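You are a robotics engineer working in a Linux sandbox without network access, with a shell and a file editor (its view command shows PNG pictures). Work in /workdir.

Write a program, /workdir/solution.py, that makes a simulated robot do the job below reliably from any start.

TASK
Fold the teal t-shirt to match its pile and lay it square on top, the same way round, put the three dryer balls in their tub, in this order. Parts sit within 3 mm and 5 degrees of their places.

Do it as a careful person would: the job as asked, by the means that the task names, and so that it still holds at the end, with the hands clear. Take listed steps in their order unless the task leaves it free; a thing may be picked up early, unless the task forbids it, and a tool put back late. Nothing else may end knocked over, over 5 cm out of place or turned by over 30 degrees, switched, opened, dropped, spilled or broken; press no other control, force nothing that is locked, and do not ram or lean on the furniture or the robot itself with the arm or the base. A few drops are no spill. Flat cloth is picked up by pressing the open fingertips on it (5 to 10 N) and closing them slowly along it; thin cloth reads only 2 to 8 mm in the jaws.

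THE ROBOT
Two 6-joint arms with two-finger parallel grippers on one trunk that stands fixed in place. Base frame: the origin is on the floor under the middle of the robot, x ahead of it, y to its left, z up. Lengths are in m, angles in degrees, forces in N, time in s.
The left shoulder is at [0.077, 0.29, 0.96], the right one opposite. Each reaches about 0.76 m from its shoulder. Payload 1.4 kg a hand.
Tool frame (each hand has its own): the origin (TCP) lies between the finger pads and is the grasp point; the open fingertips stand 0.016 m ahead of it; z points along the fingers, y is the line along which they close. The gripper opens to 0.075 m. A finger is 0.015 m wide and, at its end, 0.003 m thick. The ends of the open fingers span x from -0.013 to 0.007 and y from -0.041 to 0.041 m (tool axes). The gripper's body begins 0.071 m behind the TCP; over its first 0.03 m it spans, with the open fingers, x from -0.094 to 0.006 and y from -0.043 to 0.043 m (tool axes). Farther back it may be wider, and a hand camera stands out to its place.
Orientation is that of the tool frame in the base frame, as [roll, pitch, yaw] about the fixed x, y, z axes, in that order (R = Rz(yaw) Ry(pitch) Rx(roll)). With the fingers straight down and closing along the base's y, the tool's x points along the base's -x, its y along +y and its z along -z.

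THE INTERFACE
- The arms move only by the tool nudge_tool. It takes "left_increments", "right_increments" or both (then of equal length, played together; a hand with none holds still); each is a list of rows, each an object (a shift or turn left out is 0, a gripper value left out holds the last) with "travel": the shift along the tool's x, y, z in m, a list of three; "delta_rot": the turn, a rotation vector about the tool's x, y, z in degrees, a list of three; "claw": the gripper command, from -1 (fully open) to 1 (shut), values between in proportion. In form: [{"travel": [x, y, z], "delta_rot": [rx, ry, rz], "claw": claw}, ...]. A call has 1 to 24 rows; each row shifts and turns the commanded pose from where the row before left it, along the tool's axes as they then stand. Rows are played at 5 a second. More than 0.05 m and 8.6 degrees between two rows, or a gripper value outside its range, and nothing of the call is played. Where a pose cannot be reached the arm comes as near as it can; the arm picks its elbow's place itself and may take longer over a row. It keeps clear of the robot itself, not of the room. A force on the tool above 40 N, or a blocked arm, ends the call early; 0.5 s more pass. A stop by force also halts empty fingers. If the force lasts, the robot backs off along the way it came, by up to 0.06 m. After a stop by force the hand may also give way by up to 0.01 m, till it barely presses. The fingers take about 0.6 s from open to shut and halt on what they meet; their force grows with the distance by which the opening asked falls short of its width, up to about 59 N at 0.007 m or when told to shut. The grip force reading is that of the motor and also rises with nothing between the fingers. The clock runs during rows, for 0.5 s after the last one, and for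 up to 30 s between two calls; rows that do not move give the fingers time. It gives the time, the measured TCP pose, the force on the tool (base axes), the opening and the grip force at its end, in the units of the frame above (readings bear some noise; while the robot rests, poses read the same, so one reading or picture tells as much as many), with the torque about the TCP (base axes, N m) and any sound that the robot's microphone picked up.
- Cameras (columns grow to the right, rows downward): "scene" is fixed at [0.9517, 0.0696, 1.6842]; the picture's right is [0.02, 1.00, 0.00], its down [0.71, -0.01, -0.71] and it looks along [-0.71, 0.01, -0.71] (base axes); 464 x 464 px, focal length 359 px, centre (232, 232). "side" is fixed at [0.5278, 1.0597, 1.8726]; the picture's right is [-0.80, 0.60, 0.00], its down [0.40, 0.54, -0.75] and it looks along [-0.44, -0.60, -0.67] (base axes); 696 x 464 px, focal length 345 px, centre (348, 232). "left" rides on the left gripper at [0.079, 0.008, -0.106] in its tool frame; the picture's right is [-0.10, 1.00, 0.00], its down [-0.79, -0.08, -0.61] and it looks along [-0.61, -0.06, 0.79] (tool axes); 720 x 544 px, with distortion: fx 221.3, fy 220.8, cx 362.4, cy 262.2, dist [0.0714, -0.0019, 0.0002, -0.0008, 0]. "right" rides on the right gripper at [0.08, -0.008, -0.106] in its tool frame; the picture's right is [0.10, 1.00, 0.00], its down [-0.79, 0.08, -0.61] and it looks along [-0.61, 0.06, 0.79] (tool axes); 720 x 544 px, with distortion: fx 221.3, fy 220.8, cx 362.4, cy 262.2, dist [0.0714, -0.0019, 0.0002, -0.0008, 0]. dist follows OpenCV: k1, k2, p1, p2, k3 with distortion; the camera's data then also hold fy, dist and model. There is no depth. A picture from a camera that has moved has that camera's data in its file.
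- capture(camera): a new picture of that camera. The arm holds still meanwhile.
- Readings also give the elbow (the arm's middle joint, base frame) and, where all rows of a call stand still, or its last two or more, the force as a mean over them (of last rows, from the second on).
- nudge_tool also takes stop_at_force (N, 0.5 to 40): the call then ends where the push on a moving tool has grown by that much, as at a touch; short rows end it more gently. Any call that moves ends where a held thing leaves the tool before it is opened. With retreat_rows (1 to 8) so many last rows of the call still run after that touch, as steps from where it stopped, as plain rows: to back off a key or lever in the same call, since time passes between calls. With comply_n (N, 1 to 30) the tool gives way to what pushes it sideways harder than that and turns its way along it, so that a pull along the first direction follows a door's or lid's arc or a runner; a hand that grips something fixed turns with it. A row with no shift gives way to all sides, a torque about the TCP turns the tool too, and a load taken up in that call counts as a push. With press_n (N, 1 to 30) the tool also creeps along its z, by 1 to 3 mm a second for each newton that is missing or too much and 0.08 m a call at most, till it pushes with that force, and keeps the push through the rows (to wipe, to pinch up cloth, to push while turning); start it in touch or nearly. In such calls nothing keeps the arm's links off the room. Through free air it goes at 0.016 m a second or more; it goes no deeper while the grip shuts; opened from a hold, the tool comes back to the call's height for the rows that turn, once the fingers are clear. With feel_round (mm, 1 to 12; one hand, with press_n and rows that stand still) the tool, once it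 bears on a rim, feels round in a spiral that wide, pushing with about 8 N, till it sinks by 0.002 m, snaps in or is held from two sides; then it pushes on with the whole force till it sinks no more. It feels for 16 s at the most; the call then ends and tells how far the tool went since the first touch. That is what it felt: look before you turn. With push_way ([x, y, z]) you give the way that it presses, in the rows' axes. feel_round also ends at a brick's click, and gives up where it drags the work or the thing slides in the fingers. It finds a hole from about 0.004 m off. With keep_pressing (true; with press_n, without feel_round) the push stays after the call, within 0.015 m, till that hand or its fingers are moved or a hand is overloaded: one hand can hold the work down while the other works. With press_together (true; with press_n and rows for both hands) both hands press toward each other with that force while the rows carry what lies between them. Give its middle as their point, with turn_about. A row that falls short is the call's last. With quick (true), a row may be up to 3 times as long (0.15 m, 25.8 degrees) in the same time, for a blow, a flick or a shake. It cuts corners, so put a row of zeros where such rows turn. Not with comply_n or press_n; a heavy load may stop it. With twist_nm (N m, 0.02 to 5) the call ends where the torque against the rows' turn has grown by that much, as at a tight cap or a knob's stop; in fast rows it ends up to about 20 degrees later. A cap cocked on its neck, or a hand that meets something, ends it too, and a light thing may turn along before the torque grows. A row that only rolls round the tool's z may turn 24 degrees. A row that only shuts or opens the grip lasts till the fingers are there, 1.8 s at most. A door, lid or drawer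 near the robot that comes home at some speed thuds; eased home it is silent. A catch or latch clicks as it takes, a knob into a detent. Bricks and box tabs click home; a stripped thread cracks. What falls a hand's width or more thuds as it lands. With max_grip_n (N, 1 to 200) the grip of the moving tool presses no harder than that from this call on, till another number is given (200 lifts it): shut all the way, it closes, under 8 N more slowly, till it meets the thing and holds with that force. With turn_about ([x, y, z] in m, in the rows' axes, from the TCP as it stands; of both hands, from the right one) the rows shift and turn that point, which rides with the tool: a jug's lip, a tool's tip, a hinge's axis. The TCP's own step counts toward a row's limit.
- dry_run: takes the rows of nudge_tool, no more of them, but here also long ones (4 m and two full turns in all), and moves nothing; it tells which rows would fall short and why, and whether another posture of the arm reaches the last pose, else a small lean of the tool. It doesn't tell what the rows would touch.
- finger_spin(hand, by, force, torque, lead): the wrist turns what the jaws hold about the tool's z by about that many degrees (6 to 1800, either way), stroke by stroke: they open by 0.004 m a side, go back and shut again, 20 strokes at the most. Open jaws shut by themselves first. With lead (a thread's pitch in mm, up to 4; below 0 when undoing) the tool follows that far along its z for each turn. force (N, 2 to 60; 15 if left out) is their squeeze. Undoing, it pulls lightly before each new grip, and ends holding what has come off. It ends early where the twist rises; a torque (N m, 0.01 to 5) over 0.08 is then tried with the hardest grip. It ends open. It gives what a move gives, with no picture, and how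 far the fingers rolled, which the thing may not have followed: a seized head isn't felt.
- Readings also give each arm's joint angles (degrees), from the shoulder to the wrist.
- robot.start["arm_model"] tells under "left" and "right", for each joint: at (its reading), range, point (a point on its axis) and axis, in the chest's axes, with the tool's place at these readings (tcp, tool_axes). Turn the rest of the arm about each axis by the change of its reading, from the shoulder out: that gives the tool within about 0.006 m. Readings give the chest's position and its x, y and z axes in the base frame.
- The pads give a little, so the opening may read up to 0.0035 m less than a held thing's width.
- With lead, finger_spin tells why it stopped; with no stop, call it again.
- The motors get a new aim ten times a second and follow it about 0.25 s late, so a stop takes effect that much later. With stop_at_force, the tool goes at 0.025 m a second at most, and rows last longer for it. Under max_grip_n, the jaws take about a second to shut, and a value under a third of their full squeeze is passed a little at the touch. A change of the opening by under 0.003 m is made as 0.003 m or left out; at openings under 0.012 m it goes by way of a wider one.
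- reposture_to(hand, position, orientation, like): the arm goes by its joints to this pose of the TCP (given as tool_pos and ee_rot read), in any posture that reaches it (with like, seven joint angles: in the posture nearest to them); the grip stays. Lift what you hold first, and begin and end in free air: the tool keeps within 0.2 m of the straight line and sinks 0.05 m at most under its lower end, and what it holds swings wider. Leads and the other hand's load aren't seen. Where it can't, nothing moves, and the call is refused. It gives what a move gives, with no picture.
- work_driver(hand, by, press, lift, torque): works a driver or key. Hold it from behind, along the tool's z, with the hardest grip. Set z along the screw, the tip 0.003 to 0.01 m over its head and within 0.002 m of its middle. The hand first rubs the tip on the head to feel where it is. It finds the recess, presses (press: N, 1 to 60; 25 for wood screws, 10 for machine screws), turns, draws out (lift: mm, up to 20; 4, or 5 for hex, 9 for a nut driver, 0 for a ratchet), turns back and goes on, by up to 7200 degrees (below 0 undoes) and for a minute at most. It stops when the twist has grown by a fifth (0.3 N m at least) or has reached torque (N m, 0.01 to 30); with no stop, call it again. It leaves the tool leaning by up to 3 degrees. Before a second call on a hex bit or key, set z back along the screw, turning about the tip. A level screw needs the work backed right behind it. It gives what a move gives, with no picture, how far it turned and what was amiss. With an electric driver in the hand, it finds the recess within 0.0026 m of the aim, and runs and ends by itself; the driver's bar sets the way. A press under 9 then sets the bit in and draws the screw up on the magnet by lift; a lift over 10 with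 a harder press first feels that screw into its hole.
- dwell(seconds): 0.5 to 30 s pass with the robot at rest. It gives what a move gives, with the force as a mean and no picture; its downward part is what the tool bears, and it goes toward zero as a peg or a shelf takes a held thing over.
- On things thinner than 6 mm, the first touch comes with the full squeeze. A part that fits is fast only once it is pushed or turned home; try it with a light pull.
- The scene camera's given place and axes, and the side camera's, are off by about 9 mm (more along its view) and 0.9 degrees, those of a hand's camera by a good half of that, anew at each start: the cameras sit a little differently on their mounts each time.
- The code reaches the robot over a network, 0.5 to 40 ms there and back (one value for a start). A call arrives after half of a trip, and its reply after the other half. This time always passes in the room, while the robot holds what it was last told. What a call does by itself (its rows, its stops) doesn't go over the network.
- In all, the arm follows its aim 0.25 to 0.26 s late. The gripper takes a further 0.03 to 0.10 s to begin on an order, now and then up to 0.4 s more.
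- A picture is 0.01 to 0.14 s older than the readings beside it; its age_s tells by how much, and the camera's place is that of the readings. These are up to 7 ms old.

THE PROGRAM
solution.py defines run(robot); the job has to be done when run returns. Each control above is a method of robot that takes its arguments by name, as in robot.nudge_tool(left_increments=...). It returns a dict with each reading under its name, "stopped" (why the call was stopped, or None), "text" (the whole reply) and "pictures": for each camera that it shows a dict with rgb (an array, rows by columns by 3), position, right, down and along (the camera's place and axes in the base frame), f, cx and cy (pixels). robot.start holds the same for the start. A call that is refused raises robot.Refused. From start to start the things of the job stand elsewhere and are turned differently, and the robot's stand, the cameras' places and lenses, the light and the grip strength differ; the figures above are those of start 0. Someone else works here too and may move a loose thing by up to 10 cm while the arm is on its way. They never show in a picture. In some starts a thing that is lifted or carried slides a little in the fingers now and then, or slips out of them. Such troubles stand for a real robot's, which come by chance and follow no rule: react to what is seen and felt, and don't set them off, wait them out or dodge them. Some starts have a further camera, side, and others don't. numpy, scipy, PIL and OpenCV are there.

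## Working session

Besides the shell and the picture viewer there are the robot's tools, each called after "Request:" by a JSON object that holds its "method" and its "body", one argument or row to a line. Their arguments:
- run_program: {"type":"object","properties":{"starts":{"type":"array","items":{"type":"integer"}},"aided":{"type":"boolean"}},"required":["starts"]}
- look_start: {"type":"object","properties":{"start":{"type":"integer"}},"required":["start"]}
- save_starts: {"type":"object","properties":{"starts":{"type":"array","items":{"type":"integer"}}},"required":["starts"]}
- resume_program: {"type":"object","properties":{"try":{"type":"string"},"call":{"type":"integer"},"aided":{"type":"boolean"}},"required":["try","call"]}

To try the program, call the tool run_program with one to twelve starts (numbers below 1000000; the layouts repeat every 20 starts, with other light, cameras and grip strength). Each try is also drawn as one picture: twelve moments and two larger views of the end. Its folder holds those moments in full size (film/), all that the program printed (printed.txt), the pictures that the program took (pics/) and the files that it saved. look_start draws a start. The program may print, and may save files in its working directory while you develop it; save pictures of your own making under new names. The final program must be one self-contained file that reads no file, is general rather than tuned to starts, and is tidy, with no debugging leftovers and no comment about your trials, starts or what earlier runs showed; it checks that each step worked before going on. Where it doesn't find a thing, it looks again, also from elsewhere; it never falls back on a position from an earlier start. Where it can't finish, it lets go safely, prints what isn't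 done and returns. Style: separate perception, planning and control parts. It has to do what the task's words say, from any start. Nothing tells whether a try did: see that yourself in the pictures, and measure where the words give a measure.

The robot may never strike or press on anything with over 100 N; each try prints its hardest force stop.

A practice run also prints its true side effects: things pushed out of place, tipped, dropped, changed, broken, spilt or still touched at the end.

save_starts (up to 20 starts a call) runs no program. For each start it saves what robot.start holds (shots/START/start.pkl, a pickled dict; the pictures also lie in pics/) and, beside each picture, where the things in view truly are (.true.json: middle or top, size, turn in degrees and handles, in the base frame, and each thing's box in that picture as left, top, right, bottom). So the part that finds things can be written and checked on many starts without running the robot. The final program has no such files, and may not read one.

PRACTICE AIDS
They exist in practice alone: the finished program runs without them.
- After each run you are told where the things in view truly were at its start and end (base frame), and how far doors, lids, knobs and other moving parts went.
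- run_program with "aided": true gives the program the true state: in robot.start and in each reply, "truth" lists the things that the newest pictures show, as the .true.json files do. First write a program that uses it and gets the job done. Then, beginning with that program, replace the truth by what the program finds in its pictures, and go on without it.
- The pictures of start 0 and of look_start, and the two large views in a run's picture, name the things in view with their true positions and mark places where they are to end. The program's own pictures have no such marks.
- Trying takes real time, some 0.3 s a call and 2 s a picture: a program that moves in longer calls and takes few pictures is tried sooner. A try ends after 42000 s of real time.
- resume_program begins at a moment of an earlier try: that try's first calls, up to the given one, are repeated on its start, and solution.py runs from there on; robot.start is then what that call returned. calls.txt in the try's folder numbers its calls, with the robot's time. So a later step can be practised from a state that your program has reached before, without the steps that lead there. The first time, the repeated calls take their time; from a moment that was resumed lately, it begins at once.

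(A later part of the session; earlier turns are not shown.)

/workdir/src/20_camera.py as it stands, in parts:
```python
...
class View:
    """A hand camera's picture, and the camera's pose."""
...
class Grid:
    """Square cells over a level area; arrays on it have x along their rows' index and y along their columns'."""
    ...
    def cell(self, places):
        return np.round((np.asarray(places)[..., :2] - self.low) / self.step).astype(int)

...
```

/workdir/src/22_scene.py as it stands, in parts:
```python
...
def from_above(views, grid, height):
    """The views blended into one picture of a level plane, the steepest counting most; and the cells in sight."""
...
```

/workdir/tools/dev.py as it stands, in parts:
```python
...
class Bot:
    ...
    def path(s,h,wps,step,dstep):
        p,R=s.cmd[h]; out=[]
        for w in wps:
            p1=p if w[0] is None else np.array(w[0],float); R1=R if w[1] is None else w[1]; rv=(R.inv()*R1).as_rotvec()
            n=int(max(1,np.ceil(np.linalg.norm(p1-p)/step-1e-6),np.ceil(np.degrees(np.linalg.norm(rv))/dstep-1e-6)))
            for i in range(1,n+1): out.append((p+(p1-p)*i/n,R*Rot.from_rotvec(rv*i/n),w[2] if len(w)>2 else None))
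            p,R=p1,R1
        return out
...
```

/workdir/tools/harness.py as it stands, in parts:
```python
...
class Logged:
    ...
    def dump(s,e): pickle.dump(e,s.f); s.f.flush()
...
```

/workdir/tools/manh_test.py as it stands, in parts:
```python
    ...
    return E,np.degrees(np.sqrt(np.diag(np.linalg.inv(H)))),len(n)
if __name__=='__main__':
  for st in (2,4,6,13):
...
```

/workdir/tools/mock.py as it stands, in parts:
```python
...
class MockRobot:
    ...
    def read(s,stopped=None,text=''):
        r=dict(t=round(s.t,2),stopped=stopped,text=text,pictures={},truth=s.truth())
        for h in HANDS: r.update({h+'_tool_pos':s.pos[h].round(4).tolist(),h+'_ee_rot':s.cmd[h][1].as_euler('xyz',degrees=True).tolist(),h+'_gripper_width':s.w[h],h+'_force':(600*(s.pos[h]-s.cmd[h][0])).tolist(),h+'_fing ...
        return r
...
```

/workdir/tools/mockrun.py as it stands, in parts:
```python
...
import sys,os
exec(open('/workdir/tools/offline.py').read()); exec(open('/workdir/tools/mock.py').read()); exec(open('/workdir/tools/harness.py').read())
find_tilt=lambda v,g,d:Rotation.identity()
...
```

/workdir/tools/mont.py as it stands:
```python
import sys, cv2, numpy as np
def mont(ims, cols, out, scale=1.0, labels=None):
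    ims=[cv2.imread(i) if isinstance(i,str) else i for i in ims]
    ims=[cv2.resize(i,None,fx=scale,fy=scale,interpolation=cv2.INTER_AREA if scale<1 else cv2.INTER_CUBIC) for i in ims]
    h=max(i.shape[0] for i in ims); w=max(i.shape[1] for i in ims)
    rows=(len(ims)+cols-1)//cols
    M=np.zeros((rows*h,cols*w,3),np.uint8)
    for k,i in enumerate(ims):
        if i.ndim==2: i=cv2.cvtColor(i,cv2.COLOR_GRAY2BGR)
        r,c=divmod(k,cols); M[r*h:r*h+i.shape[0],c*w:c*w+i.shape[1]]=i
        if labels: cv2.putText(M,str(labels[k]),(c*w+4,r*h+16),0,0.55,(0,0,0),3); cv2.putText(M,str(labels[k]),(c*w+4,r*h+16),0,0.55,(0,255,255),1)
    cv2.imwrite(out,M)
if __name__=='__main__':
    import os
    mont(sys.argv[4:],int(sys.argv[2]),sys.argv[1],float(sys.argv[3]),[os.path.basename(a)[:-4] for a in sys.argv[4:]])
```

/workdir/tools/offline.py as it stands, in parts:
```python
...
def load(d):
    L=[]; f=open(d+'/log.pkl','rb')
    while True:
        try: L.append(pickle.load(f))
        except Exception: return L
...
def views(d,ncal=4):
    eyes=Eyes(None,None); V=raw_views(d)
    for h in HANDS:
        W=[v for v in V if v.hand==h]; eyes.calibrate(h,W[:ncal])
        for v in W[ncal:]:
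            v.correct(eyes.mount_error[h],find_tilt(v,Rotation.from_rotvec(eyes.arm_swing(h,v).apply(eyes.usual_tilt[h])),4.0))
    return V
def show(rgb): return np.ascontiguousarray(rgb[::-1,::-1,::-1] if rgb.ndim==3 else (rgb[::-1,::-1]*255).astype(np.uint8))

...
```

Request:
{"method": "run_program", "body": {
  "starts": [0,1,2,3,4,5,6,7,8,9,13,16],
  "aided": true
}}

```text
start 0: the program ran to its end; ended at 340 s after 366 calls; force stops 0; side effects: none; picture: runs/009_start0/film.png
truly, at the start (base frame, m): teal t-shirt middle [0.421, 0.2, 0.775], its own corners (two of the hem, then the upper outer ends) [[0.502, 0.195, 0.742], [0.426, 0.177, 0.741], [0.404, 0.298, 0.741], [0.482, 0.127, 0.743]], the middle of its top edge [0.33, 0.253, 0.741], 17% lying open; dryer ball middle [0.55, -0.11, 0.773], turned -90.0 degrees; dryer ball middle [0.535, -0.19, 0.773], turned -50.0 degrees; dryer ball middle [0.47, -0.13, 0.773], turned -10.0 degrees; folded teal t-shirt middle [0.414, -0.381, 0.771], turned -84.0 degrees; folded teal t-shirt middle [0.428, -0.383, 0.75], turned -86.0 degrees
truly, at the end (base frame, m): teal t-shirt middle [0.538, -0.37, 0.793], its own corners (two of the hem, then the upper outer ends) [[0.522, -0.35, 0.786], [0.519, -0.394, 0.783], [0.599, -0.433, 0.766], [0.559, -0.36, 0.782]], the middle of its top edge [0.56, -0.381, 0.745], 18% lying open; dryer ball middle [0.708, -0.147, 0.777], turned -89.0 degrees; dryer ball middle [0.636, -0.125, 0.778], turned -54.0 degrees; dryer ball middle [0.643, -0.184, 0.777], turned -18.0 degrees; folded teal t-shirt middle [0.414, -0.381, 0.771], turned -84.0 degrees; folded teal t-shirt middle [0.428, -0.383, 0.75], turned -86.0 degrees
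late
min 108

start 1: the program ran to its end; ended at 334 s after 356 calls; force stops 0; side effects: none; picture: runs/009_start1/film.png
truly, at the start (base frame, m): teal t-shirt middle [0.42, 0.22, 0.777], its own corners (two of the hem, then the upper outer ends) [[0.408, 0.287, 0.742], [0.438, 0.243, 0.742], [0.427, 0.111, 0.741], [0.357, 0.233, 0.745]], the middle of its top edge [0.414, 0.19, 0.803], 16% lying open; dryer ball middle [0.55, -0.11, 0.773], turned -90.0 degrees; dryer ball middle [0.535, -0.19, 0.773], turned -50.0 degrees; dryer ball middle [0.47, -0.13, 0.773], turned -10.0 degrees; folded teal t-shirt middle [0.391, -0.368, 0.771], turned -91.0 degrees; folded teal t-shirt middle [0.4, -0.377, 0.75], turned -93.0 degrees
truly, at the end (base frame, m): teal t-shirt middle [0.378, 0.245, 0.754], its own corners (two of the hem, then the upper outer ends) [[0.381, 0.52, 0.753], [0.393, 0.26, 0.779], [0.261, 0.087, 0.749], [0.438, 0.237, 0.741]], the middle of its top edge [0.375, 0.111, 0.741], 38% lying open; dryer ball middle [0.704, -0.155, 0.777], turned -81.0 degrees; dryer ball middle [0.654, -0.12, 0.777], turned -51.0 degrees; dryer ball middle [0.646, -0.18, 0.777], turned 4.0 degrees; folded teal t-shirt middle [0.391, -0.368, 0.771], turned -91.0 degrees; folded teal t-shirt middle [0.4, -0.377, 0.75], turned -93.0 degrees
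late
min 105

start 2: the program ran to its end; ended at 291 s after 334 calls; force stops 0; side effects: none; picture: runs/009_start2/film.png
truly, at the start (base frame, m): teal t-shirt middle [0.42, 0.22, 0.777], its own corners (two of the hem, then the upper outer ends) [[0.408, 0.287, 0.742], [0.438, 0.243, 0.742], [0.427, 0.111, 0.741], [0.357, 0.233, 0.745]], the middle of its top edge [0.414, 0.19, 0.803], 16% lying open; dryer ball middle [0.55, -0.11, 0.773], turned -90.0 degrees; dryer ball middle [0.535, -0.19, 0.773], turned -50.0 degrees; dryer ball middle [0.47, -0.13, 0.773], turned -10.0 degrees; folded teal t-shirt middle [0.411, -0.381, 0.771], turned -97.0 degrees; folded teal t-shirt middle [0.42, -0.397, 0.75], turned -100.0 degrees
truly, at the end (base frame, m): teal t-shirt middle [0.367, 0.216, 0.751], its own corners (two of the hem, then the upper outer ends) [[0.408, 0.536, 0.747], [0.472, 0.21, 0.747], [0.306, -0.025, 0.746], [0.323, 0.182, 0.78]], the middle of its top edge [0.329, 0.065, 0.741], 40% lying open; dryer ball middle [0.641, -0.121, 0.777], turned -87.0 degrees; dryer ball middle [0.638, -0.179, 0.777], turned -54.0 degrees; dryer ball middle [0.706, -0.176, 0.777], turned -145.0 degrees; folded teal t-shirt middle [0.411, -0.381, 0.771], turned -97.0 degrees; folded teal t-shirt middle [0.42, -0.397, 0.75], turned -100.0 degrees
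late
min 106

start 3: the program ran to its end; ended at 330 s after 357 calls; force stops 0; side effects: none; picture: runs/009_start3/film.png
truly, at the start (base frame, m): teal t-shirt middle [0.42, 0.22, 0.777], its own corners (two of the hem, then the upper outer ends) [[0.408, 0.287, 0.742], [0.438, 0.243, 0.742], [0.427, 0.111, 0.741], [0.357, 0.233, 0.745]], the middle of its top edge [0.414, 0.19, 0.803], 16% lying open; dryer ball middle [0.55, -0.11, 0.773], turned -90.0 degrees; dryer ball middle [0.535, -0.19, 0.773], turned -50.0 degrees; dryer ball middle [0.47, -0.13, 0.773], turned -10.0 degrees; folded teal t-shirt middle [0.388, -0.371, 0.771], turned -86.0 degrees; folded teal t-shirt middle [0.4, -0.376, 0.75], turned -89.0 degrees
truly, at the end (base frame, m): teal t-shirt middle [0.47, 0.244, 0.757], its own corners (two of the hem, then the upper outer ends) [[0.564, 0.308, 0.749], [0.584, 0.183, 0.761], [0.382, 0.229, 0.755], [0.539, 0.244, 0.752]], the middle of its top edge [0.491, 0.188, 0.775], 26% lying open; dryer ball middle [0.704, -0.157, 0.777], turned -89.0 degrees; dryer ball middle [0.649, -0.123, 0.777], turned -52.0 degrees; dryer ball middle [0.636, -0.191, 0.777], turned -5.0 degrees; folded teal t-shirt middle [0.388, -0.371, 0.771], turned -86.0 degrees; folded teal t-shirt middle [0.4, -0.376, 0.75], turned -89.0 degrees
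late
min 107

start 4: the program ran to its end; ended at 311 s after 343 calls; force stops 0; side effects: none; picture: runs/009_start4/film.png
truly, at the start (base frame, m): teal t-shirt middle [0.421, 0.2, 0.775], its own corners (two of the hem, then the upper outer ends) [[0.502, 0.195, 0.742], [0.426, 0.177, 0.741], [0.404, 0.298, 0.741], [0.482, 0.127, 0.743]], the middle of its top edge [0.33, 0.253, 0.741], 17% lying open; dryer ball middle [0.55, -0.11, 0.773], turned -90.0 degrees; dryer ball middle [0.535, -0.19, 0.773], turned -50.0 degrees; dryer ball middle [0.47, -0.13, 0.773], turned -10.0 degrees; folded teal t-shirt middle [0.368, -0.387, 0.771], turned -88.0 degrees; folded teal t-shirt middle [0.378, -0.394, 0.75], turned -91.0 degrees
truly, at the end (base frame, m): teal t-shirt middle [0.501, -0.39, 0.786], its own corners (two of the hem, then the upper outer ends) [[0.455, -0.363, 0.783], [0.527, -0.451, 0.743], [0.531, -0.415, 0.755], [0.519, -0.3, 0.778]], the middle of its top edge [0.517, -0.411, 0.742], 19% lying open; dryer ball middle [0.664, -0.12, 0.777], turned -84.0 degrees; dryer ball middle [0.711, -0.107, 0.776], turned -99.0 degrees; dryer ball middle [0.652, -0.182, 0.777], turned -20.0 degrees; folded teal t-shirt middle [0.368, -0.387, 0.771], turned -88.0 degrees; folded teal t-shirt middle [0.378, -0.394, 0.75], turned -91.0 degrees
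late
min 107

start 5: the program ran to its end; ended at 302 s after 330 calls; force stops 0; side effects: none; picture: runs/009_start5/film.png
truly, at the start (base frame, m): teal t-shirt middle [0.42, 0.22, 0.777], its own corners (two of the hem, then the upper outer ends) [[0.408, 0.287, 0.742], [0.438, 0.243, 0.742], [0.427, 0.111, 0.741], [0.357, 0.233, 0.745]], the middle of its top edge [0.414, 0.19, 0.803], 16% lying open; dryer ball middle [0.55, -0.11, 0.773], turned -90.0 degrees; dryer ball middle [0.535, -0.19, 0.773], turned -50.0 degrees; dryer ball middle [0.47, -0.13, 0.773], turned -10.0 degrees; folded teal t-shirt middle [0.409, -0.387, 0.771], turned -82.0 degrees; folded teal t-shirt middle [0.423, -0.388, 0.75], turned -84.0 degrees
truly, at the end (base frame, m): teal t-shirt middle [0.54, 0.275, 0.747], its own corners (two of the hem, then the upper outer ends) [[0.626, 0.567, 0.745], [0.613, 0.254, 0.744], [0.581, 0.016, 0.766], [0.312, 0.382, 0.742]], the middle of its top edge [0.435, 0.12, 0.742], 61% lying open; dryer ball middle [0.708, -0.158, 0.777], turned -114.0 degrees; dryer ball middle [0.641, -0.121, 0.777], turned -48.0 degrees; dryer ball middle [0.643, -0.181, 0.777], turned 5.0 degrees; folded teal t-shirt middle [0.409, -0.387, 0.771], turned -82.0 degrees; folded teal t-shirt middle [0.423, -0.388, 0.75], turned -84.0 degrees
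late
min 105

start 6: the program ran to its end; ended at 322 s after 340 calls; force stops 0; side effects: none; picture: runs/009_start6/film.png
truly, at the start (base frame, m): teal t-shirt middle [0.421, 0.2, 0.775], its own corners (two of the hem, then the upper outer ends) [[0.502, 0.195, 0.742], [0.426, 0.177, 0.741], [0.404, 0.298, 0.741], [0.482, 0.127, 0.743]], the middle of its top edge [0.33, 0.253, 0.741], 17% lying open; dryer ball middle [0.55, -0.11, 0.773], turned -90.0 degrees; dryer ball middle [0.535, -0.19, 0.773], turned -50.0 degrees; dryer ball middle [0.47, -0.13, 0.773], turned -10.0 degrees; folded teal t-shirt middle [0.411, -0.371, 0.771], turned -91.0 degrees; folded teal t-shirt middle [0.42, -0.381, 0.75], turned -94.0 degrees
truly, at the end (base frame, m): teal t-shirt middle [0.401, -0.379, 0.798], its own corners (two of the hem, then the upper outer ends) [[0.497, -0.407, 0.791], [0.504, -0.422, 0.789], [0.391, -0.368, 0.803], [0.396, -0.363, 0.793]], the middle of its top edge [0.525, -0.395, 0.783], 26% lying open; dryer ball middle [0.641, -0.12, 0.777], turned -83.0 degrees; dryer ball middle [0.711, -0.116, 0.777], turned -52.0 degrees; dryer ball middle [0.659, -0.17, 0.777], turned 14.0 degrees; folded teal t-shirt middle [0.411, -0.371, 0.771], turned -91.0 degrees; folded teal t-shirt middle [0.42, -0.381, 0.75], turned -94.0 degrees
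late
min 104

start 7: the program ran to its end; ended at 335 s after 365 calls; force stops 0; side effects: none; picture: runs/009_start7/film.png
truly, at the start (base frame, m): teal t-shirt middle [0.421, 0.2, 0.775], its own corners (two of the hem, then the upper outer ends) [[0.502, 0.195, 0.742], [0.426, 0.177, 0.741], [0.404, 0.298, 0.741], [0.482, 0.127, 0.743]], the middle of its top edge [0.33, 0.253, 0.741], 17% lying open; dryer ball middle [0.55, -0.11, 0.773], turned -90.0 degrees; dryer ball middle [0.535, -0.19, 0.773], turned -50.0 degrees; dryer ball middle [0.47, -0.13, 0.773], turned -10.0 degrees; folded teal t-shirt middle [0.385, -0.386, 0.771], turned -85.0 degrees; folded teal t-shirt middle [0.399, -0.389, 0.75], turned -88.0 degrees
truly, at the end (base frame, m): teal t-shirt middle [0.473, 0.227, 0.756], its own corners (two of the hem, then the upper outer ends) [[0.568, 0.337, 0.744], [0.565, 0.217, 0.752], [0.463, 0.265, 0.773], [0.491, 0.225, 0.745]], the middle of its top edge [0.542, 0.236, 0.77], 24% lying open; dryer ball middle [0.638, -0.159, 0.777], turned -43.0 degrees; dryer ball middle [0.661, -0.099, 0.778], turned -54.0 degrees; dryer ball middle [0.68, -0.186, 0.777], turned 41.0 degrees; folded teal t-shirt middle [0.385, -0.386, 0.771], turned -85.0 degrees; folded teal t-shirt middle [0.399, -0.389, 0.75], turned -88.0 degrees
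late
min 106

start 8: the program ran to its end; ended at 316 s after 345 calls; force stops 0; side effects: none; picture: runs/009_start8/film.png
truly, at the start (base frame, m): teal t-shirt middle [0.421, 0.2, 0.775], its own corners (two of the hem, then the upper outer ends) [[0.502, 0.195, 0.742], [0.426, 0.177, 0.741], [0.404, 0.298, 0.741], [0.482, 0.127, 0.743]], the middle of its top edge [0.33, 0.253, 0.741], 17% lying open; dryer ball middle [0.55, -0.11, 0.773], turned -90.0 degrees; dryer ball middle [0.535, -0.19, 0.773], turned -50.0 degrees; dryer ball middle [0.47, -0.13, 0.773], turned -10.0 degrees; folded teal t-shirt middle [0.372, -0.38, 0.771], turned -90.0 degrees; folded teal t-shirt middle [0.382, -0.388, 0.75], turned -92.0 degrees; dryer ball board middle [0.59, -0.15, 0.744], turned -90.0 degrees; ball tub middle [0.675, -0.15, 0.769], turned -90.0 degrees
truly, at the end (base frame, m): teal t-shirt middle [0.475, 0.196, 0.747], its own corners (two of the hem, then the upper outer ends) [[0.714, 0.197, 0.764], [0.685, 0.153, 0.766], [0.406, -0.026, 0.749], [0.404, 0.421, 0.747]], the middle of its top edge [0.251, 0.191, 0.742], 66% lying open; dryer ball middle [0.665, -0.19, 0.777], turned -106.0 degrees; dryer ball middle [0.71, -0.108, 0.776], turned -15.0 degrees; dryer ball middle [0.713, -0.183, 0.776], turned -168.0 degrees; folded teal t-shirt middle [0.372, -0.38, 0.771], turned -90.0 degrees; folded teal t-shirt middle [0.382, -0.388, 0.75], turned -92.0 degrees
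late
min 104

start 9: the program ran to its end; ended at 307 s after 313 calls; force stops 0; side effects: none; picture: runs/009_start9/film.png
truly, at the start (base frame, m): teal t-shirt middle [0.421, 0.2, 0.775], its own corners (two of the hem, then the upper outer ends) [[0.502, 0.195, 0.742], [0.426, 0.177, 0.741], [0.404, 0.298, 0.741], [0.482, 0.127, 0.743]], the middle of its top edge [0.33, 0.253, 0.741], 17% lying open; dryer ball middle [0.55, -0.11, 0.773], turned -90.0 degrees; dryer ball middle [0.535, -0.19, 0.773], turned -50.0 degrees; dryer ball middle [0.47, -0.13, 0.773], turned -10.0 degrees; folded teal t-shirt middle [0.379, -0.385, 0.771], turned -86.0 degrees; folded teal t-shirt middle [0.392, -0.389, 0.75], turned -88.0 degrees
truly, at the end (base frame, m): teal t-shirt middle [0.373, 0.254, 0.753], its own corners (two of the hem, then the upper outer ends) [[0.405, 0.541, 0.749], [0.404, 0.352, 0.742], [0.418, -0.01, 0.743], [0.333, 0.292, 0.743]], the middle of its top edge [0.395, 0.137, 0.742], 34% lying open; dryer ball middle [0.693, -0.179, 0.777], turned -75.0 degrees; dryer ball middle [0.668, -0.106, 0.778], turned -41.0 degrees; dryer ball middle [0.637, -0.176, 0.778], turned -2.0 degrees; folded teal t-shirt middle [0.379, -0.385, 0.771], turned -86.0 degrees; folded teal t-shirt middle [0.392, -0.389, 0.75], turned -88.0 degrees
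late
min 106

start 13: the program ran to its end; ended at 281 s after 317 calls; force stops 0; side effects: none; picture: runs/009_start13/film.png
truly, at the start (base frame, m): teal t-shirt middle [0.439, 0.22, 0.775], its own corners (two of the hem, then the upper outer ends) [[0.358, 0.225, 0.742], [0.434, 0.243, 0.741], [0.456, 0.122, 0.741], [0.378, 0.293, 0.743]], the middle of its top edge [0.53, 0.167, 0.741], 17% lying open; dryer ball middle [0.55, -0.11, 0.773], turned -90.0 degrees; dryer ball middle [0.535, -0.19, 0.773], turned -50.0 degrees; dryer ball middle [0.47, -0.13, 0.773], turned -10.0 degrees; folded teal t-shirt middle [0.385, -0.383, 0.771], turned -84.0 degrees; folded teal t-shirt middle [0.399, -0.385, 0.75], turned -87.0 degrees
truly, at the end (base frame, m): teal t-shirt middle [0.481, 0.007, 0.766], its own corners (two of the hem, then the upper outer ends) [[0.654, 0.203, 0.747], [0.354, 0.057, 0.742], [0.511, -0.01, 0.766], [0.403, -0.036, 0.762]], the middle of its top edge [0.387, -0.065, 0.792], 28% lying open; dryer ball middle [0.678, -0.114, 0.777], turned -85.0 degrees; dryer ball middle [0.636, -0.17, 0.777], turned -40.0 degrees; dryer ball middle [0.711, -0.182, 0.777], turned 159.0 degrees; folded teal t-shirt middle [0.385, -0.382, 0.771], turned -84.0 degrees; folded teal t-shirt middle [0.399, -0.385, 0.75], turned -87.0 degrees
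late
min 106

start 16: the program ran to its end; ended at 378 s after 393 calls; force stops 0; side effects: none; picture: runs/009_start16/film.png
truly, at the start (base frame, m): teal t-shirt middle [0.42, 0.22, 0.777], its own corners (two of the hem, then the upper outer ends) [[0.408, 0.287, 0.742], [0.438, 0.243, 0.742], [0.427, 0.111, 0.741], [0.357, 0.233, 0.745]], the middle of its top edge [0.414, 0.19, 0.803], 16% lying open; dryer ball middle [0.55, -0.11, 0.773], turned -90.0 degrees; dryer ball middle [0.535, -0.19, 0.773], turned -50.0 degrees; dryer ball middle [0.47, -0.13, 0.773], turned -10.0 degrees; folded teal t-shirt middle [0.424, -0.384, 0.771], turned -91.0 degrees; folded teal t-shirt middle [0.434, -0.393, 0.75], turned -94.0 degrees
truly, at the end (base frame, m): teal t-shirt middle [0.341, 0.213, 0.745], its own corners (two of the hem, then the upper outer ends) [[0.558, 0.068, 0.744], [0.506, 0.41, 0.742], [0.294, 0.457, 0.754], [0.271, -0.056, 0.751]], the middle of its top edge [0.379, 0.192, 0.746], 68% lying open; dryer ball middle [0.666, -0.136, 0.777], turned -84.0 degrees; dryer ball middle [0.64, -0.194, 0.777], turned -55.0 degrees; dryer ball middle [0.708, -0.195, 0.776], turned 143.0 degrees; folded teal t-shirt middle [0.425, -0.384, 0.771], turned -91.0 degrees; folded teal t-shirt middle [0.434, -0.393, 0.75], turned -94.0 degrees
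late
min 106
```

```bash
cd /workdir; for s in 0 1 2 3 4 5 6 7 8 9 13 16; do echo "--- $s: $(head -1 runs/009_start$s/notes.txt | sed 's/Flap(side=//g; s/low=//g; s/high=//g; s/by_tip=//g' | cut -c1-60)"; grep -E "==|PRINT|LATE" runs/009_start$s/notes.txt | sed -E 's/\(\[\[.*//; s/\[\{.*//' | tr '\n' ';' | sed 's/ t=/ t/g; s/== //g' | cut -c1-900; echo; done
```

```text
--- 0: 0 t=0 variant {'SLEEVE_GRIP': 0.2, 'FLAPS': [1, 0.02, 0.12, 
16 t13 open_up min 1 ;71 t66 lay_flat min 28 ;103 t94 draw_up min 43 ;129 t120 measure min 54 ;136 t126 fold_sides min 55 ;208 t194 fold_across min 76 ;234 t221 stack min 91 ;257 t238 PRINT stack: the hands would meet;257 t238 stack min 93 ;288 t269 LATE;293 t273 balls ;

--- 1: 0 t=0 variant {'SLEEVE_GRIP': 0.22, 'FLAPS': [1, 0.24, 0.46,
18 t14 open_up min 1 ;71 t66 lay_flat min 25 ;78 t72 PRINT starting over: the shirt does not lie open with its back up;78 t72 open_up min 25 ;104 t96 PRINT open_up: the left hand gets no cloth between its fingers;104 t96 open_up min 29 ;157 t147 lay_flat min 59 ;164 t153 PRINT starting over: the shirt does not lie open with its back up;164 t153 open_up min 59 ;214 t199 lay_flat min 82 ;221 t205 PRINT starting over: the shirt does not lie open with its back up;221 t205 open_up min 82 ;247 t230 PRINT open_up: the left hand gets no cloth between its fingers;247 t230 open_up min 89 ;278 t265 LATE;283 t268 balls ;

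--- 2: 0 t=0 variant {'SLEEVE_GRIP': 0.245, 'FLAPS': [1, 0.02, 0.12
16 t12 open_up min 1 ;71 t66 lay_flat min 28 ;78 t72 PRINT starting over: the shirt does not lie open with its back up;78 t72 open_up min 28 ;124 t114 lay_flat min 53 ;131 t120 PRINT starting over: the shirt does not lie open with its back up;131 t120 open_up min 53 ;169 t154 lay_flat min 73 ;176 t160 PRINT starting over: the shirt does not lie open with its back up;176 t160 open_up min 73 ;226 t197 lay_flat min 93 ;233 t203 PRINT starting over: the shirt does not lie open with its back up;233 t203 open_up min 94 ;256 t225 LATE;261 t228 balls ;

--- 3: 0 t=0 variant {'SLEEVE_GRIP': 0.2, 'FLAPS': [1, 0.24, 0.46, 
17 t13 open_up min 1 ;70 t64 lay_flat min 27 ;100 t90 draw_up min 38 ;120 t110 measure min 45 ;127 t115 fold_sides min 46 ;227 t209 fold_across min 82 ;253 t235 stack min 95 ;278 t259 LATE;283 t262 balls ;

--- 4: 0 t=0 variant {'SLEEVE_GRIP': 0.22, 'FLAPS': [1, 0.02, 0.12,
18 t14 open_up min 1 ;71 t66 lay_flat min 30 ;105 t93 draw_up min 45 ;131 t117 measure min 55 ;138 t123 fold_sides min 55 ;210 t190 fold_across min 79 ;236 t215 stack min 93 ;265 t243 LATE;270 t246 balls ;

--- 5: 0 t=0 variant {'SLEEVE_GRIP': 0.245, 'FLAPS': [1, 0.24, 0.46
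16 t13 open_up min 1 ;81 t78 lay_flat min 36 ;88 t84 PRINT starting over: the shirt does not lie open with its back up;88 t84 open_up min 37 ;150 t143 lay_flat min 71 ;180 t170 draw_up min 83 ;187 t175 PRINT starting over: the shirt lies front up;187 t175 open_up min 84 ;225 t210 lay_flat min 99 ;238 t222 LATE;241 t223 balls ;299 t275 PRINT balls: a ball is no longer where it was seen;

--- 6: 0 t=0 variant {'SLEEVE_GRIP': 0.2, 'FLAPS': [1, 0.02, 0.12, 
17 t14 open_up min 1 ;72 t66 lay_flat min 26 ;104 t94 draw_up min 39 ;124 t113 measure min 45 ;131 t119 fold_sides min 45 ;203 t186 fold_across min 65 ;229 t213 stack min 80 ;261 t251 check_stack min 100 ;264 t256 LATE;267 t257 balls ;

--- 7: 0 t=0 variant {'SLEEVE_GRIP': 0.22, 'FLAPS': [1, 0.24, 0.46,
17 t13 open_up min 1 ;32 t31 PRINT open_up: the shirt has slipped out of a hand;34 t33 open_up min 9 ;89 t86 lay_flat min 38 ;123 t113 draw_up min 52 ;143 t133 measure min 58 ;150 t139 fold_sides min 58 ;222 t208 fold_across min 85 ;248 t235 stack min 99 ;272 t254 LATE;277 t257 balls ;313 t289 PRINT balls: a ball is no longer where it was seen;

--- 8: 0 t=0 variant {'SLEEVE_GRIP': 0.245, 'FLAPS': [1, 0.02, 0.12
17 t13 open_up min 1 ;72 t66 lay_flat min 27 ;79 t72 PRINT starting over: the shirt does not lie open with its back up;79 t72 open_up min 28 ;117 t109 lay_flat min 50 ;124 t115 PRINT starting over: the shirt does not lie open with its back up;124 t115 open_up min 50 ;170 t158 lay_flat min 75 ;200 t185 draw_up min 88 ;220 t204 measure min 92 ;227 t210 fold_sides min 93 ;268 t248 LATE;271 t249 balls ;

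--- 9: 0 t=0 variant {'SLEEVE_GRIP': 0.2, 'FLAPS': [1, 0.24, 0.46, 
16 t13 open_up min 1 ;71 t66 lay_flat min 25 ;101 t101 draw_up min 44 ;131 t133 PRINT draw_up: the left hand gets no cloth between its fingers;133 t135 draw_up min 61 ;164 t165 PRINT draw_up: the left hand gets no cloth between its fingers;166 t167 draw_up min 75 ;197 t197 PRINT draw_up: the left hand gets no cloth between its fingers;199 t199 open_up min 89 ;235 t239 LATE;240 t242 balls ;

--- 13: 0 t=0 variant {'SLEEVE_GRIP': 0.22, 'FLAPS': [1, 0.24, 0.46,
17 t13 open_up min 1 ;74 t66 lay_flat min 29 ;81 t72 PRINT starting over: the shirt does not lie open with its back up;81 t72 open_up min 29 ;147 t136 lay_flat min 68 ;154 t141 PRINT starting over: the shirt does not lie open with its back up;154 t141 open_up min 68 ;194 t176 lay_flat min 93 ;201 t182 PRINT starting over: the shirt does not lie open with its back up;201 t182 open_up min 93 ;227 t206 PRINT open_up: stopped in row 8 (left hand): the held thing left the tool; the commanded pose is now the measured one;227 t206 LATE;230 t207 balls ;265 t237 PRINT balls: a ball is no longer where it was seen;

--- 16: 0 t=0 variant {'SLEEVE_GRIP': 0.22, 'FLAPS': [1, 0.02, 0.12,
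16 t13 open_up min 1 ;71 t67 lay_flat min 25 ;99 t93 draw_up min 34 ;125 t120 measure min 47 ;132 t126 fold_sides min 47 ;158 t150 PRINT fold_sides: the left hand gets no cloth between its fingers;158 t150 fold_sides min 51 ;185 t176 PRINT fold_sides: the left hand gets no cloth between its fingers;185 t176 fold_sides min 55 ;212 t202 PRINT fold_sides: the left hand gets no cloth between its fingers;212 t202 open_up min 59 ;265 t254 lay_flat min 85 ;293 t285 draw_up min 95 ;315 t306 LATE;320 t310 balls ;
```

```bash
cd /workdir && cut -c1-260 runs/009_start6/notes.txt | head -90
```

```text
0 t=0 variant {'SLEEVE_GRIP': 0.2, 'FLAPS': [Flap(side=1, low=0.02, high=0.12, by_tip=False), Flap(side=-1, low=0.02, high=0.12, by_tip=False), Flap(side=1, low=0.24, high=0.46, by_tip=True), Flap(side=-1, low=0.24, high=0.46, by_tip=True), Flap(side=1, low=0.
17 t=14 [0.74, 0.218, 0.594, -0.06, [0.619, -0.146]] Box([0.407, -0.373] hd -1.6 L 0.228 W 0.200) 0.7761 Box([0.667, -0.154] hd 0.0 L 0.140 W 0.140) [{'name': 'folded teal t-shirt', 'centre': [0.42, -0.381, 0.75], 'size': [0.215, 0.244, 0.021], 'yaw': -94.0, '
17 t=14 == open_up min 1 ([[502, 195, 742], [426, 177, 741], [404, 298, 741], [482, 127, 743], [330, 253, 741]], 0.867)
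28 t=22   closer left [0.332, 0.266] [-2.0, 2.0]
30 t=25   held {'left': [0.346, 0.26]} [(0.0019, 2, 53)] ([[502, 195, 742], [425, 179, 741], [405, 299, 741], [481, 127, 743], [328, 254, 741]], 0.858)
32 t=31   carried {'left': [0.341, 0.111, 1.19]} {'left': [0.408, 0.534, 0.76]} [0.0019]
37 t=35   let go ([[353, 23, 742], [296, 92, 755], [352, 384, 748], [367, 293, 744], [381, 508, 750]], 0.781)
42 t=39   closer left [0.326, 0.004] [-4.0, -4.0]
44 t=42   held {'left': [0.329, 0.008]} [(0.0027, 1, -30)] ([[345, 12, 741], [294, 84, 753], [353, 382, 749], [367, 291, 743], [384, 503, 751]], 0.782)
46 t=47   carried {'left': [0.332, -0.018, 1.19]} {'left': [0.408, 0.534, 0.76]} [0.0024]
54 t=52   closer right [0.462, 0.034] [-2.0, 8.0]
56 t=55   held {'right': [0.462, 0.041]} [(0.003, 19, 30)] ([[392, 524, 762], [317, 297, 755], [397, 29, 766], [327, 194, 766], [345, 62, 761]], 0.789)
68 t=60   hung [0.53, {'right': 23.658, 'left': -36.577}] ([[345, 537, 1161], [318, 376, 966], [313, 34, 1117], [338, 337, 878], [359, 85, 1007]], 1.18)
70 t=64   carried {'left': [0.188, 0.559, 1.13], 'right': [0.188, 0.029, 1.13]} {'left': [0.608, 0.559, 0.77], 'right': [0.608, 0.029, 0.77]} [0.0024, 0.0027]
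72 t=66   let go ([[602, 523, 766], [408, 382, 749], [535, 37, 764], [331, 343, 749], [457, 98, 748]], 0.77)
72 t=66 == lay_flat min 26 ([[602, 523, 766], [408, 382, 749], [535, 37, 764], [331, 343, 749], [457, 98, 748]], 0.77)
79 t=72   spread Spread(ov 0.853 dbl 1 o [-0.005, 0.198] hd 131 shr 0.89) print 0.0
85 t=78   closer left [0.346, 0.278] [-8.0, 0.0]
86 t=78   closer right [0.592, 0.016] [12.0, 6.0]
88 t=81   held {'left': [0.36, 0.277], 'right': [0.602, 0.022]} [(0.0027, 3, -67), (0.0035, 43, 0)] ([[604, 511, 766], [406, 371, 751], [541, 33, 774], [326, 332, 750], [458, 94, 748]], 0.779)
100 t=87   hung [0.404, {'right': -46.37, 'left': -113.835}] ([[380, 347, 806], [370, 23, 833], [369, 42, 1217], [314, 419, 1154], [306, 183, 1171]], 1.225)
102 t=92   carried {'left': [0.708, 0.404, 1.186], 'right': [0.708, -0.0, 1.186]} {'left': [0.224, 0.404, 0.752], 'right': [0.224, -0.0, 0.752]} [0.0027, 0.003]
104 t=94   let go ([[615, 373, 750], [601, 36, 742], [249, 58, 772], [250, 409, 745], [202, 199, 667]], 0.776)
104 t=94 == draw_up min 39 ([[615, 373, 750], [601, 36, 742], [249, 58, 772], [250, 409, 745], [202, 199, 667]], 0.776)
111 t=100   spread Spread(ov 0.940 dbl 0 o [0.008, 0.438] hd 178 shr 1.02) print 0.0
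117 t=105   closer left [0.618, 0.374] [0.0, 4.0]
118 t=105   closer right [0.604, 0.024] [2.0, 12.0]
120 t=108   held {'left': [0.617, 0.373], 'right': [0.606, 0.033]} [(0.0022, 28, -38), (0.0024, 41, 38)] ([[620, 373, 753], [606, 42, 743], [263, 56, 773], [258, 409, 746], [200, 201, 678]], 0.776)
122 t=110   carried {'left': [0.617, 0.377, 0.769], 'right': [0.608, 0.045, 0.771]} {'left': [0.702, 0.381, 0.769], 'right': [0.693, 0.041, 0.771]} [0.0019, 0.0024]
124 t=113   let go ([[714, 377, 751], [697, 42, 743], [345, 53, 767], [339, 412, 745], [229, 208, 742]], 0.77)
124 t=113 == measure min 45 ([[714, 377, 751], [697, 42, 743], [345, 53, 767], [339, 412, 745], [229, 208, 742]], 0.77)
131 t=119   spread Spread(ov 0.937 dbl 0 o [0.008, 0.468] hd 178 shr 1.01) print 0.0
131 t=119 == fold_sides min 45 ([[714, 377, 751], [697, 42, 743], [345, 53, 767], [339, 412, 745], [229, 208, 742]], 0.77)
137 t=123   body Box([0.466, 0.213] hd 178.0 L 0.481 W 0.356) Box([0.477, 0.212] hd 178.0 L 0.468 W 0.401)
141 t=126   closer left [0.65, 0.032] [8.0, -8.0]
143 t=129   held {'left': [0.654, 0.029]} [(0.0019, 44, -15)] ([[728, 354, 746], [697, 22, 743], [347, 44, 768], [356, 409, 745], [238, 207, 742]], 0.77)
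145 t=131   carried {'left': [0.663, 0.055, 0.78]} {'left': [0.668, 0.19, 0.762]} [0.0019]
147 t=133   let go ([[728, 354, 747], [695, 177, 762], [376, 67, 765], [356, 409, 745], [241, 204, 744]], 0.769)
153 t=138   body Box([0.476, 0.201] hd 178.0 L 0.481 W 0.356) Box([0.486, 0.22] hd 178.0 L 0.470 W 0.383)
157 t=141   closer left [0.688, 0.362] [8.0, 0.0]
159 t=144   held {'left': [0.691, 0.362]} [(0.0022, 40, 0)] ([[728, 366, 753], [699, 188, 762], [380, 67, 765], [356, 409, 745], [243, 205, 742]], 0.77)
161 t=146   carried {'left': [0.698, 0.332, 0.775]} {'left': [0.694, 0.212, 0.762]} [0.0022]
163 t=148   let go ([[717, 217, 760], [698, 186, 761], [380, 68, 765], [396, 395, 745], [251, 211, 746]], 0.77)
169 t=152   body Box([0.482, 0.205] hd 178.0 L 0.481 W 0.356) Box([0.49, 0.214] hd 178.0 L 0.464 W 0.371)
174 t=157   closer right [0.36, 0.018] [-6.0, 8.0]
176 t=160   held {'right': [0.364, 0.028]} [(0.0027, 3, 0)] ([[717, 217, 760], [696, 182, 759], [370, 50, 753], [396, 395, 745], [253, 209, 746]], 0.773)
178 t=162   carried {'right': [0.36, 0.068, 0.778]} {'right': [0.364, 0.196, 0.762]} [0.0027]
180 t=164   let go ([[717, 217, 760], [698, 201, 760], [383, 189, 745], [396, 395, 745], [250, 212, 743]], 0.782)
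187 t=170   body Box([0.484, 0.205] hd 178.0 L 0.481 W 0.356) Box([0.492, 0.257] hd 178.0 L 0.469 W 0.285)
191 t=173   closer left [0.414, 0.416] [0.0, 0.0]
193 t=177   held {'left': [0.416, 0.411]} [(0.0024, 0, -7)] ([[715, 221, 755], [698, 201, 760], [383, 189, 745], [398, 407, 740], [253, 218, 743]], 0.782)
195 t=180   carried {'left': [0.414, 0.37, 0.789]} {'left': [0.409, 0.205, 0.762]} [0.0024]
197 t=181   let go ([[713, 212, 760], [699, 199, 761], [383, 189, 745], [392, 226, 755], [252, 218, 742]], 0.782)
203 t=186   body Box([0.484, 0.205] hd 178.0 L 0.481 W 0.356) Box([0.49, 0.211] hd 178.0 L 0.469 W 0.190)
203 t=186 == fold_across min 65 ([[713, 212, 760], [699, 199, 761], [383, 189, 745], [392, 226, 755], [252, 218, 742]], 0.782)
209 t=191   body Box([0.484, 0.205] hd 178.0 L 0.481 W 0.356) Box([0.49, 0.211] hd 178.0 L 0.471 W 0.190)
209 t=191   box Box([0.49, 0.211] hd 178.0 L 0.471 W 0.190) match 0.92
215 t=196   closer left [0.288, 0.298] [-6.0, -2.0]
216 t=196   closer right [0.262, 0.14] [2.0, 12.0]
218 t=204   held {'left': [0.316, 0.298], 'right': [0.274, 0.148]} [(0.0057, 15, -90), (0.0054, 22, 82)] ([[711, 211, 760], [697, 197, 761], [379, 191, 745], [389, 227, 755], [280, 222, 743]], 0.782)
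225 t=207   hem -0.288 [0.581, 0.218] ([[565, 224, 758], [553, 216, 758], [310, 207, 876], [341, 244, 877], [279, 222, 975]], 0.995)
227 t=210   carried {'left': [0.369, 0.297, 0.918], 'right': [0.364, 0.154, 0.918]} {'left': [0.571, 0.29, 0.77], 'right': [0.566, 0.147, 0.77]} [0.0027, 0.0035]
229 t=213   let go ([[589, 225, 756], [578, 218, 757], [454, 241, 750], [465, 253, 753], [572, 212, 761]], 0.789)
229 t=213 == stack min 80 ([[589, 225, 756], [578, 218, 757], [454, 241, 750], [465, 253, 753], [572, 212, 761]], 0.789)
239 t=221   pile Box([0.407, -0.374] hd -3.6 L 0.227 W 0.201)
245 t=226   box Box([0.502, 0.236] hd -5.0 L 0.226 W 0.213) match 0.90
251 t=231   closer left [0.398, 0.326] [-6.0, -2.0]
252 t=231   closer right [0.384, 0.166] [-2.0, 8.0]
254 t=238   held {'left': [0.42, 0.327], 'right': [0.404, 0.182]} [(0.0073, 15, -90), (0.0073, 31, 83)] ([[589, 226, 756], [578, 220, 757], [455, 243, 750], [466, 255, 753], [572, 212, 763]], 0.788)
256 t=241   carried {'left': [0.516, 0.318, 0.904], 'right': [0.504, 0.18, 0.904]} {'left': [0.475, 0.321, 1.05], 'right': [0.463, 0.184, 1.05]} [0.007, 0.007]
259 t=249   carried {'left': [0.361, -0.291, 1.06], 'right': [0.352, -0.428, 1.06]} {'left': [0.321, -0.288, 0.794], 'right': [0.312, -0.426, 0.794]} [0.0067, 0.007]
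261 t=251   let go ([[497, -407, 791], [504, -422, 789], [391, -368, 803], [396, -363, 793], [525, -395, 783]], 0.828)
261 t=251 == check_stack min 100 ([[497, -407, 791], [504, -422, 789], [391, -368, 803], [396, -363, 793], [525, -395, 783]], 0.828)
264 t=256 LATE
265 t=257   let go ([[497, -407, 791], [504, -422, 789], [391, -368, 803], [396, -363, 793], [525, -395, 783]], 0.828)
267 t=257 == balls [{'name': 'teal t-shirt', 'centre': [0.401, -0.379, 0.798], 'corners': [[0.33, -0.256, 0.795], [0.292, -0.45, 0.801], [0.497, -0.487, 0.8], [0.519, -0.299, 0.798]], 'top_z': 0.828, 'own_corners': [[0.497, -0.407, 0.791], [0.504, -0.422, 0.78
277 t=264   balls [[[0.472, -0.131, 0.773], [0.537, -0.189, 0.773], [0.554, -0.109, 0.773]], []] Box([0.671, -0.15] hd 0.0 L 0.136 W 0.136) [[0.55, -0.11, 0.773], [0.535, -0.19, 0.773], [0.47, -0.13, 0.773]]
298 t=283   balls [[[0.538, -0.19, 0.773], [0.555, -0.109, 0.773]], [[0.667, -0.163, 0.773]]] Box([0.67, -0.149] hd 0.0 L 0.134 W 0.134) [[0.55, -0.11, 0.773], [0.535, -0.19, 0.773], [0.656, -0.164, 0.777]]
319 t=303   balls [[[0.553, -0.108, 0.773]], [[0.72, -0.114, 0.773], [0.666, -0.164, 0.773]]] Box([0.671, -0.15] hd 0.0 L 0.136 W 0.136) [[0.55, -0.11, 0.773], [0.711, -0.116, 0.777], [0.656, -0.164, 0.777]]
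340 t=322   balls [[], [[0.669, -0.171, 0.773], [0.722, -0.115, 0.773], [0.654, -0.12, 0.773]]] Box([0.672, -0.151] hd 0.0 L 0.134 W 0.134) [[0.641, -0.12, 0.777], [0.711, -0.116, 0.777], [0.659, -0.17, 0.777]]
340 t=322 missing 0
```

```bash
cd /workdir && cat > tools/tops.py <<'E'
"tops.py out.png ncols scale [step,step] dir [dir..]: every changed look at the shirt, from above, truth marked"
import sys
exec(open('/workdir/tools/offline.py').read())
STEPS=('open_up','lay_flat','draw_up','measure','fold_sides','fold_across','stack','check_stack','fetch')
def cached(d):
    c='/tmp/vc/'+d.strip('/').replace('/','_')+'.pkl'; os.makedirs('/tmp/vc',exist_ok=True)
    if not os.path.exists(c): pickle.dump([vars(v) for v in views(d,2)],open(c,'wb'))
    V=[]
    for s in pickle.load(open(c,'rb')): v=View.__new__(View); vars(v).update(s); V.append(v)
    return V
def shirt_truth(v):
    t=[x for x in (v.truth or []) if x['name']=='teal t-shirt']; return np.array(t[0]['own_corners']+[t[0]['neck']]) if t else None
def looks(d,hand='left'):
    V=cached(d); out=[]; last=None
    W=[v for v in V if 'find' in v.stack and v.hand==hand]; i=0
    while i+1<len(W):
        a,b=W[i],W[i+1]
        if b.n-a.n>3: i+=1; continue
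        i+=2; P=shirt_truth(b)
        if P is not None and last is not None and abs(P-last).max()<0.004: continue
        last=P; out.append((a,b,P))
    return out
def top(vs,P,g,h=0.744):
    im=show(from_above(vs,g,h)[0])
    if P is not None:
        for p,s in zip(P,'HHSSN'):
            r,c=np.array(g.shape)-1-g.cell(p); cv2.circle(im,(int(c),int(r)),2,(0,0,255),-1); cv2.putText(im,s,(int(c)+3,int(r)-3),0,0.4,(0,0,255),1)
    return im
if __name__=='__main__':
    g=Grid((0.14,-0.12),(0.78,0.62),0.002); ims=[]; L=[]; A=sys.argv[4:]; want=None
    if not os.path.isdir(A[0]): want=A.pop(0).split(',')
    for d in A:
        for a,b,P in looks(d)[1:]:
            st=[s for s in a.stack if s in STEPS][-1:] or ['?']
            if want and st[0] not in want: continue
            ims.append(top([a,b],P,g)); L.append(f"{d.split('start')[1]} n{a.n} {st[0]}")
    mont(ims,int(sys.argv[2]),sys.argv[1],float(sys.argv[3]),L)
E
cat > tools/cache.sh <<'E'
ls -d runs/$1_start* | OMP_NUM_THREADS=1 xargs -P2 -I{} python -c "
import sys; __name__='x'; exec(open('/workdir/tools/tops.py').read()); cached('{}')"
E
time bash tools/cache.sh 009; python tools/tops.py view/t6.png 5 1.0 runs/009_start6 runs/009_start0
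```

```text
real	0m21.579s
user	0m38.065s
sys	0m3.476s
```

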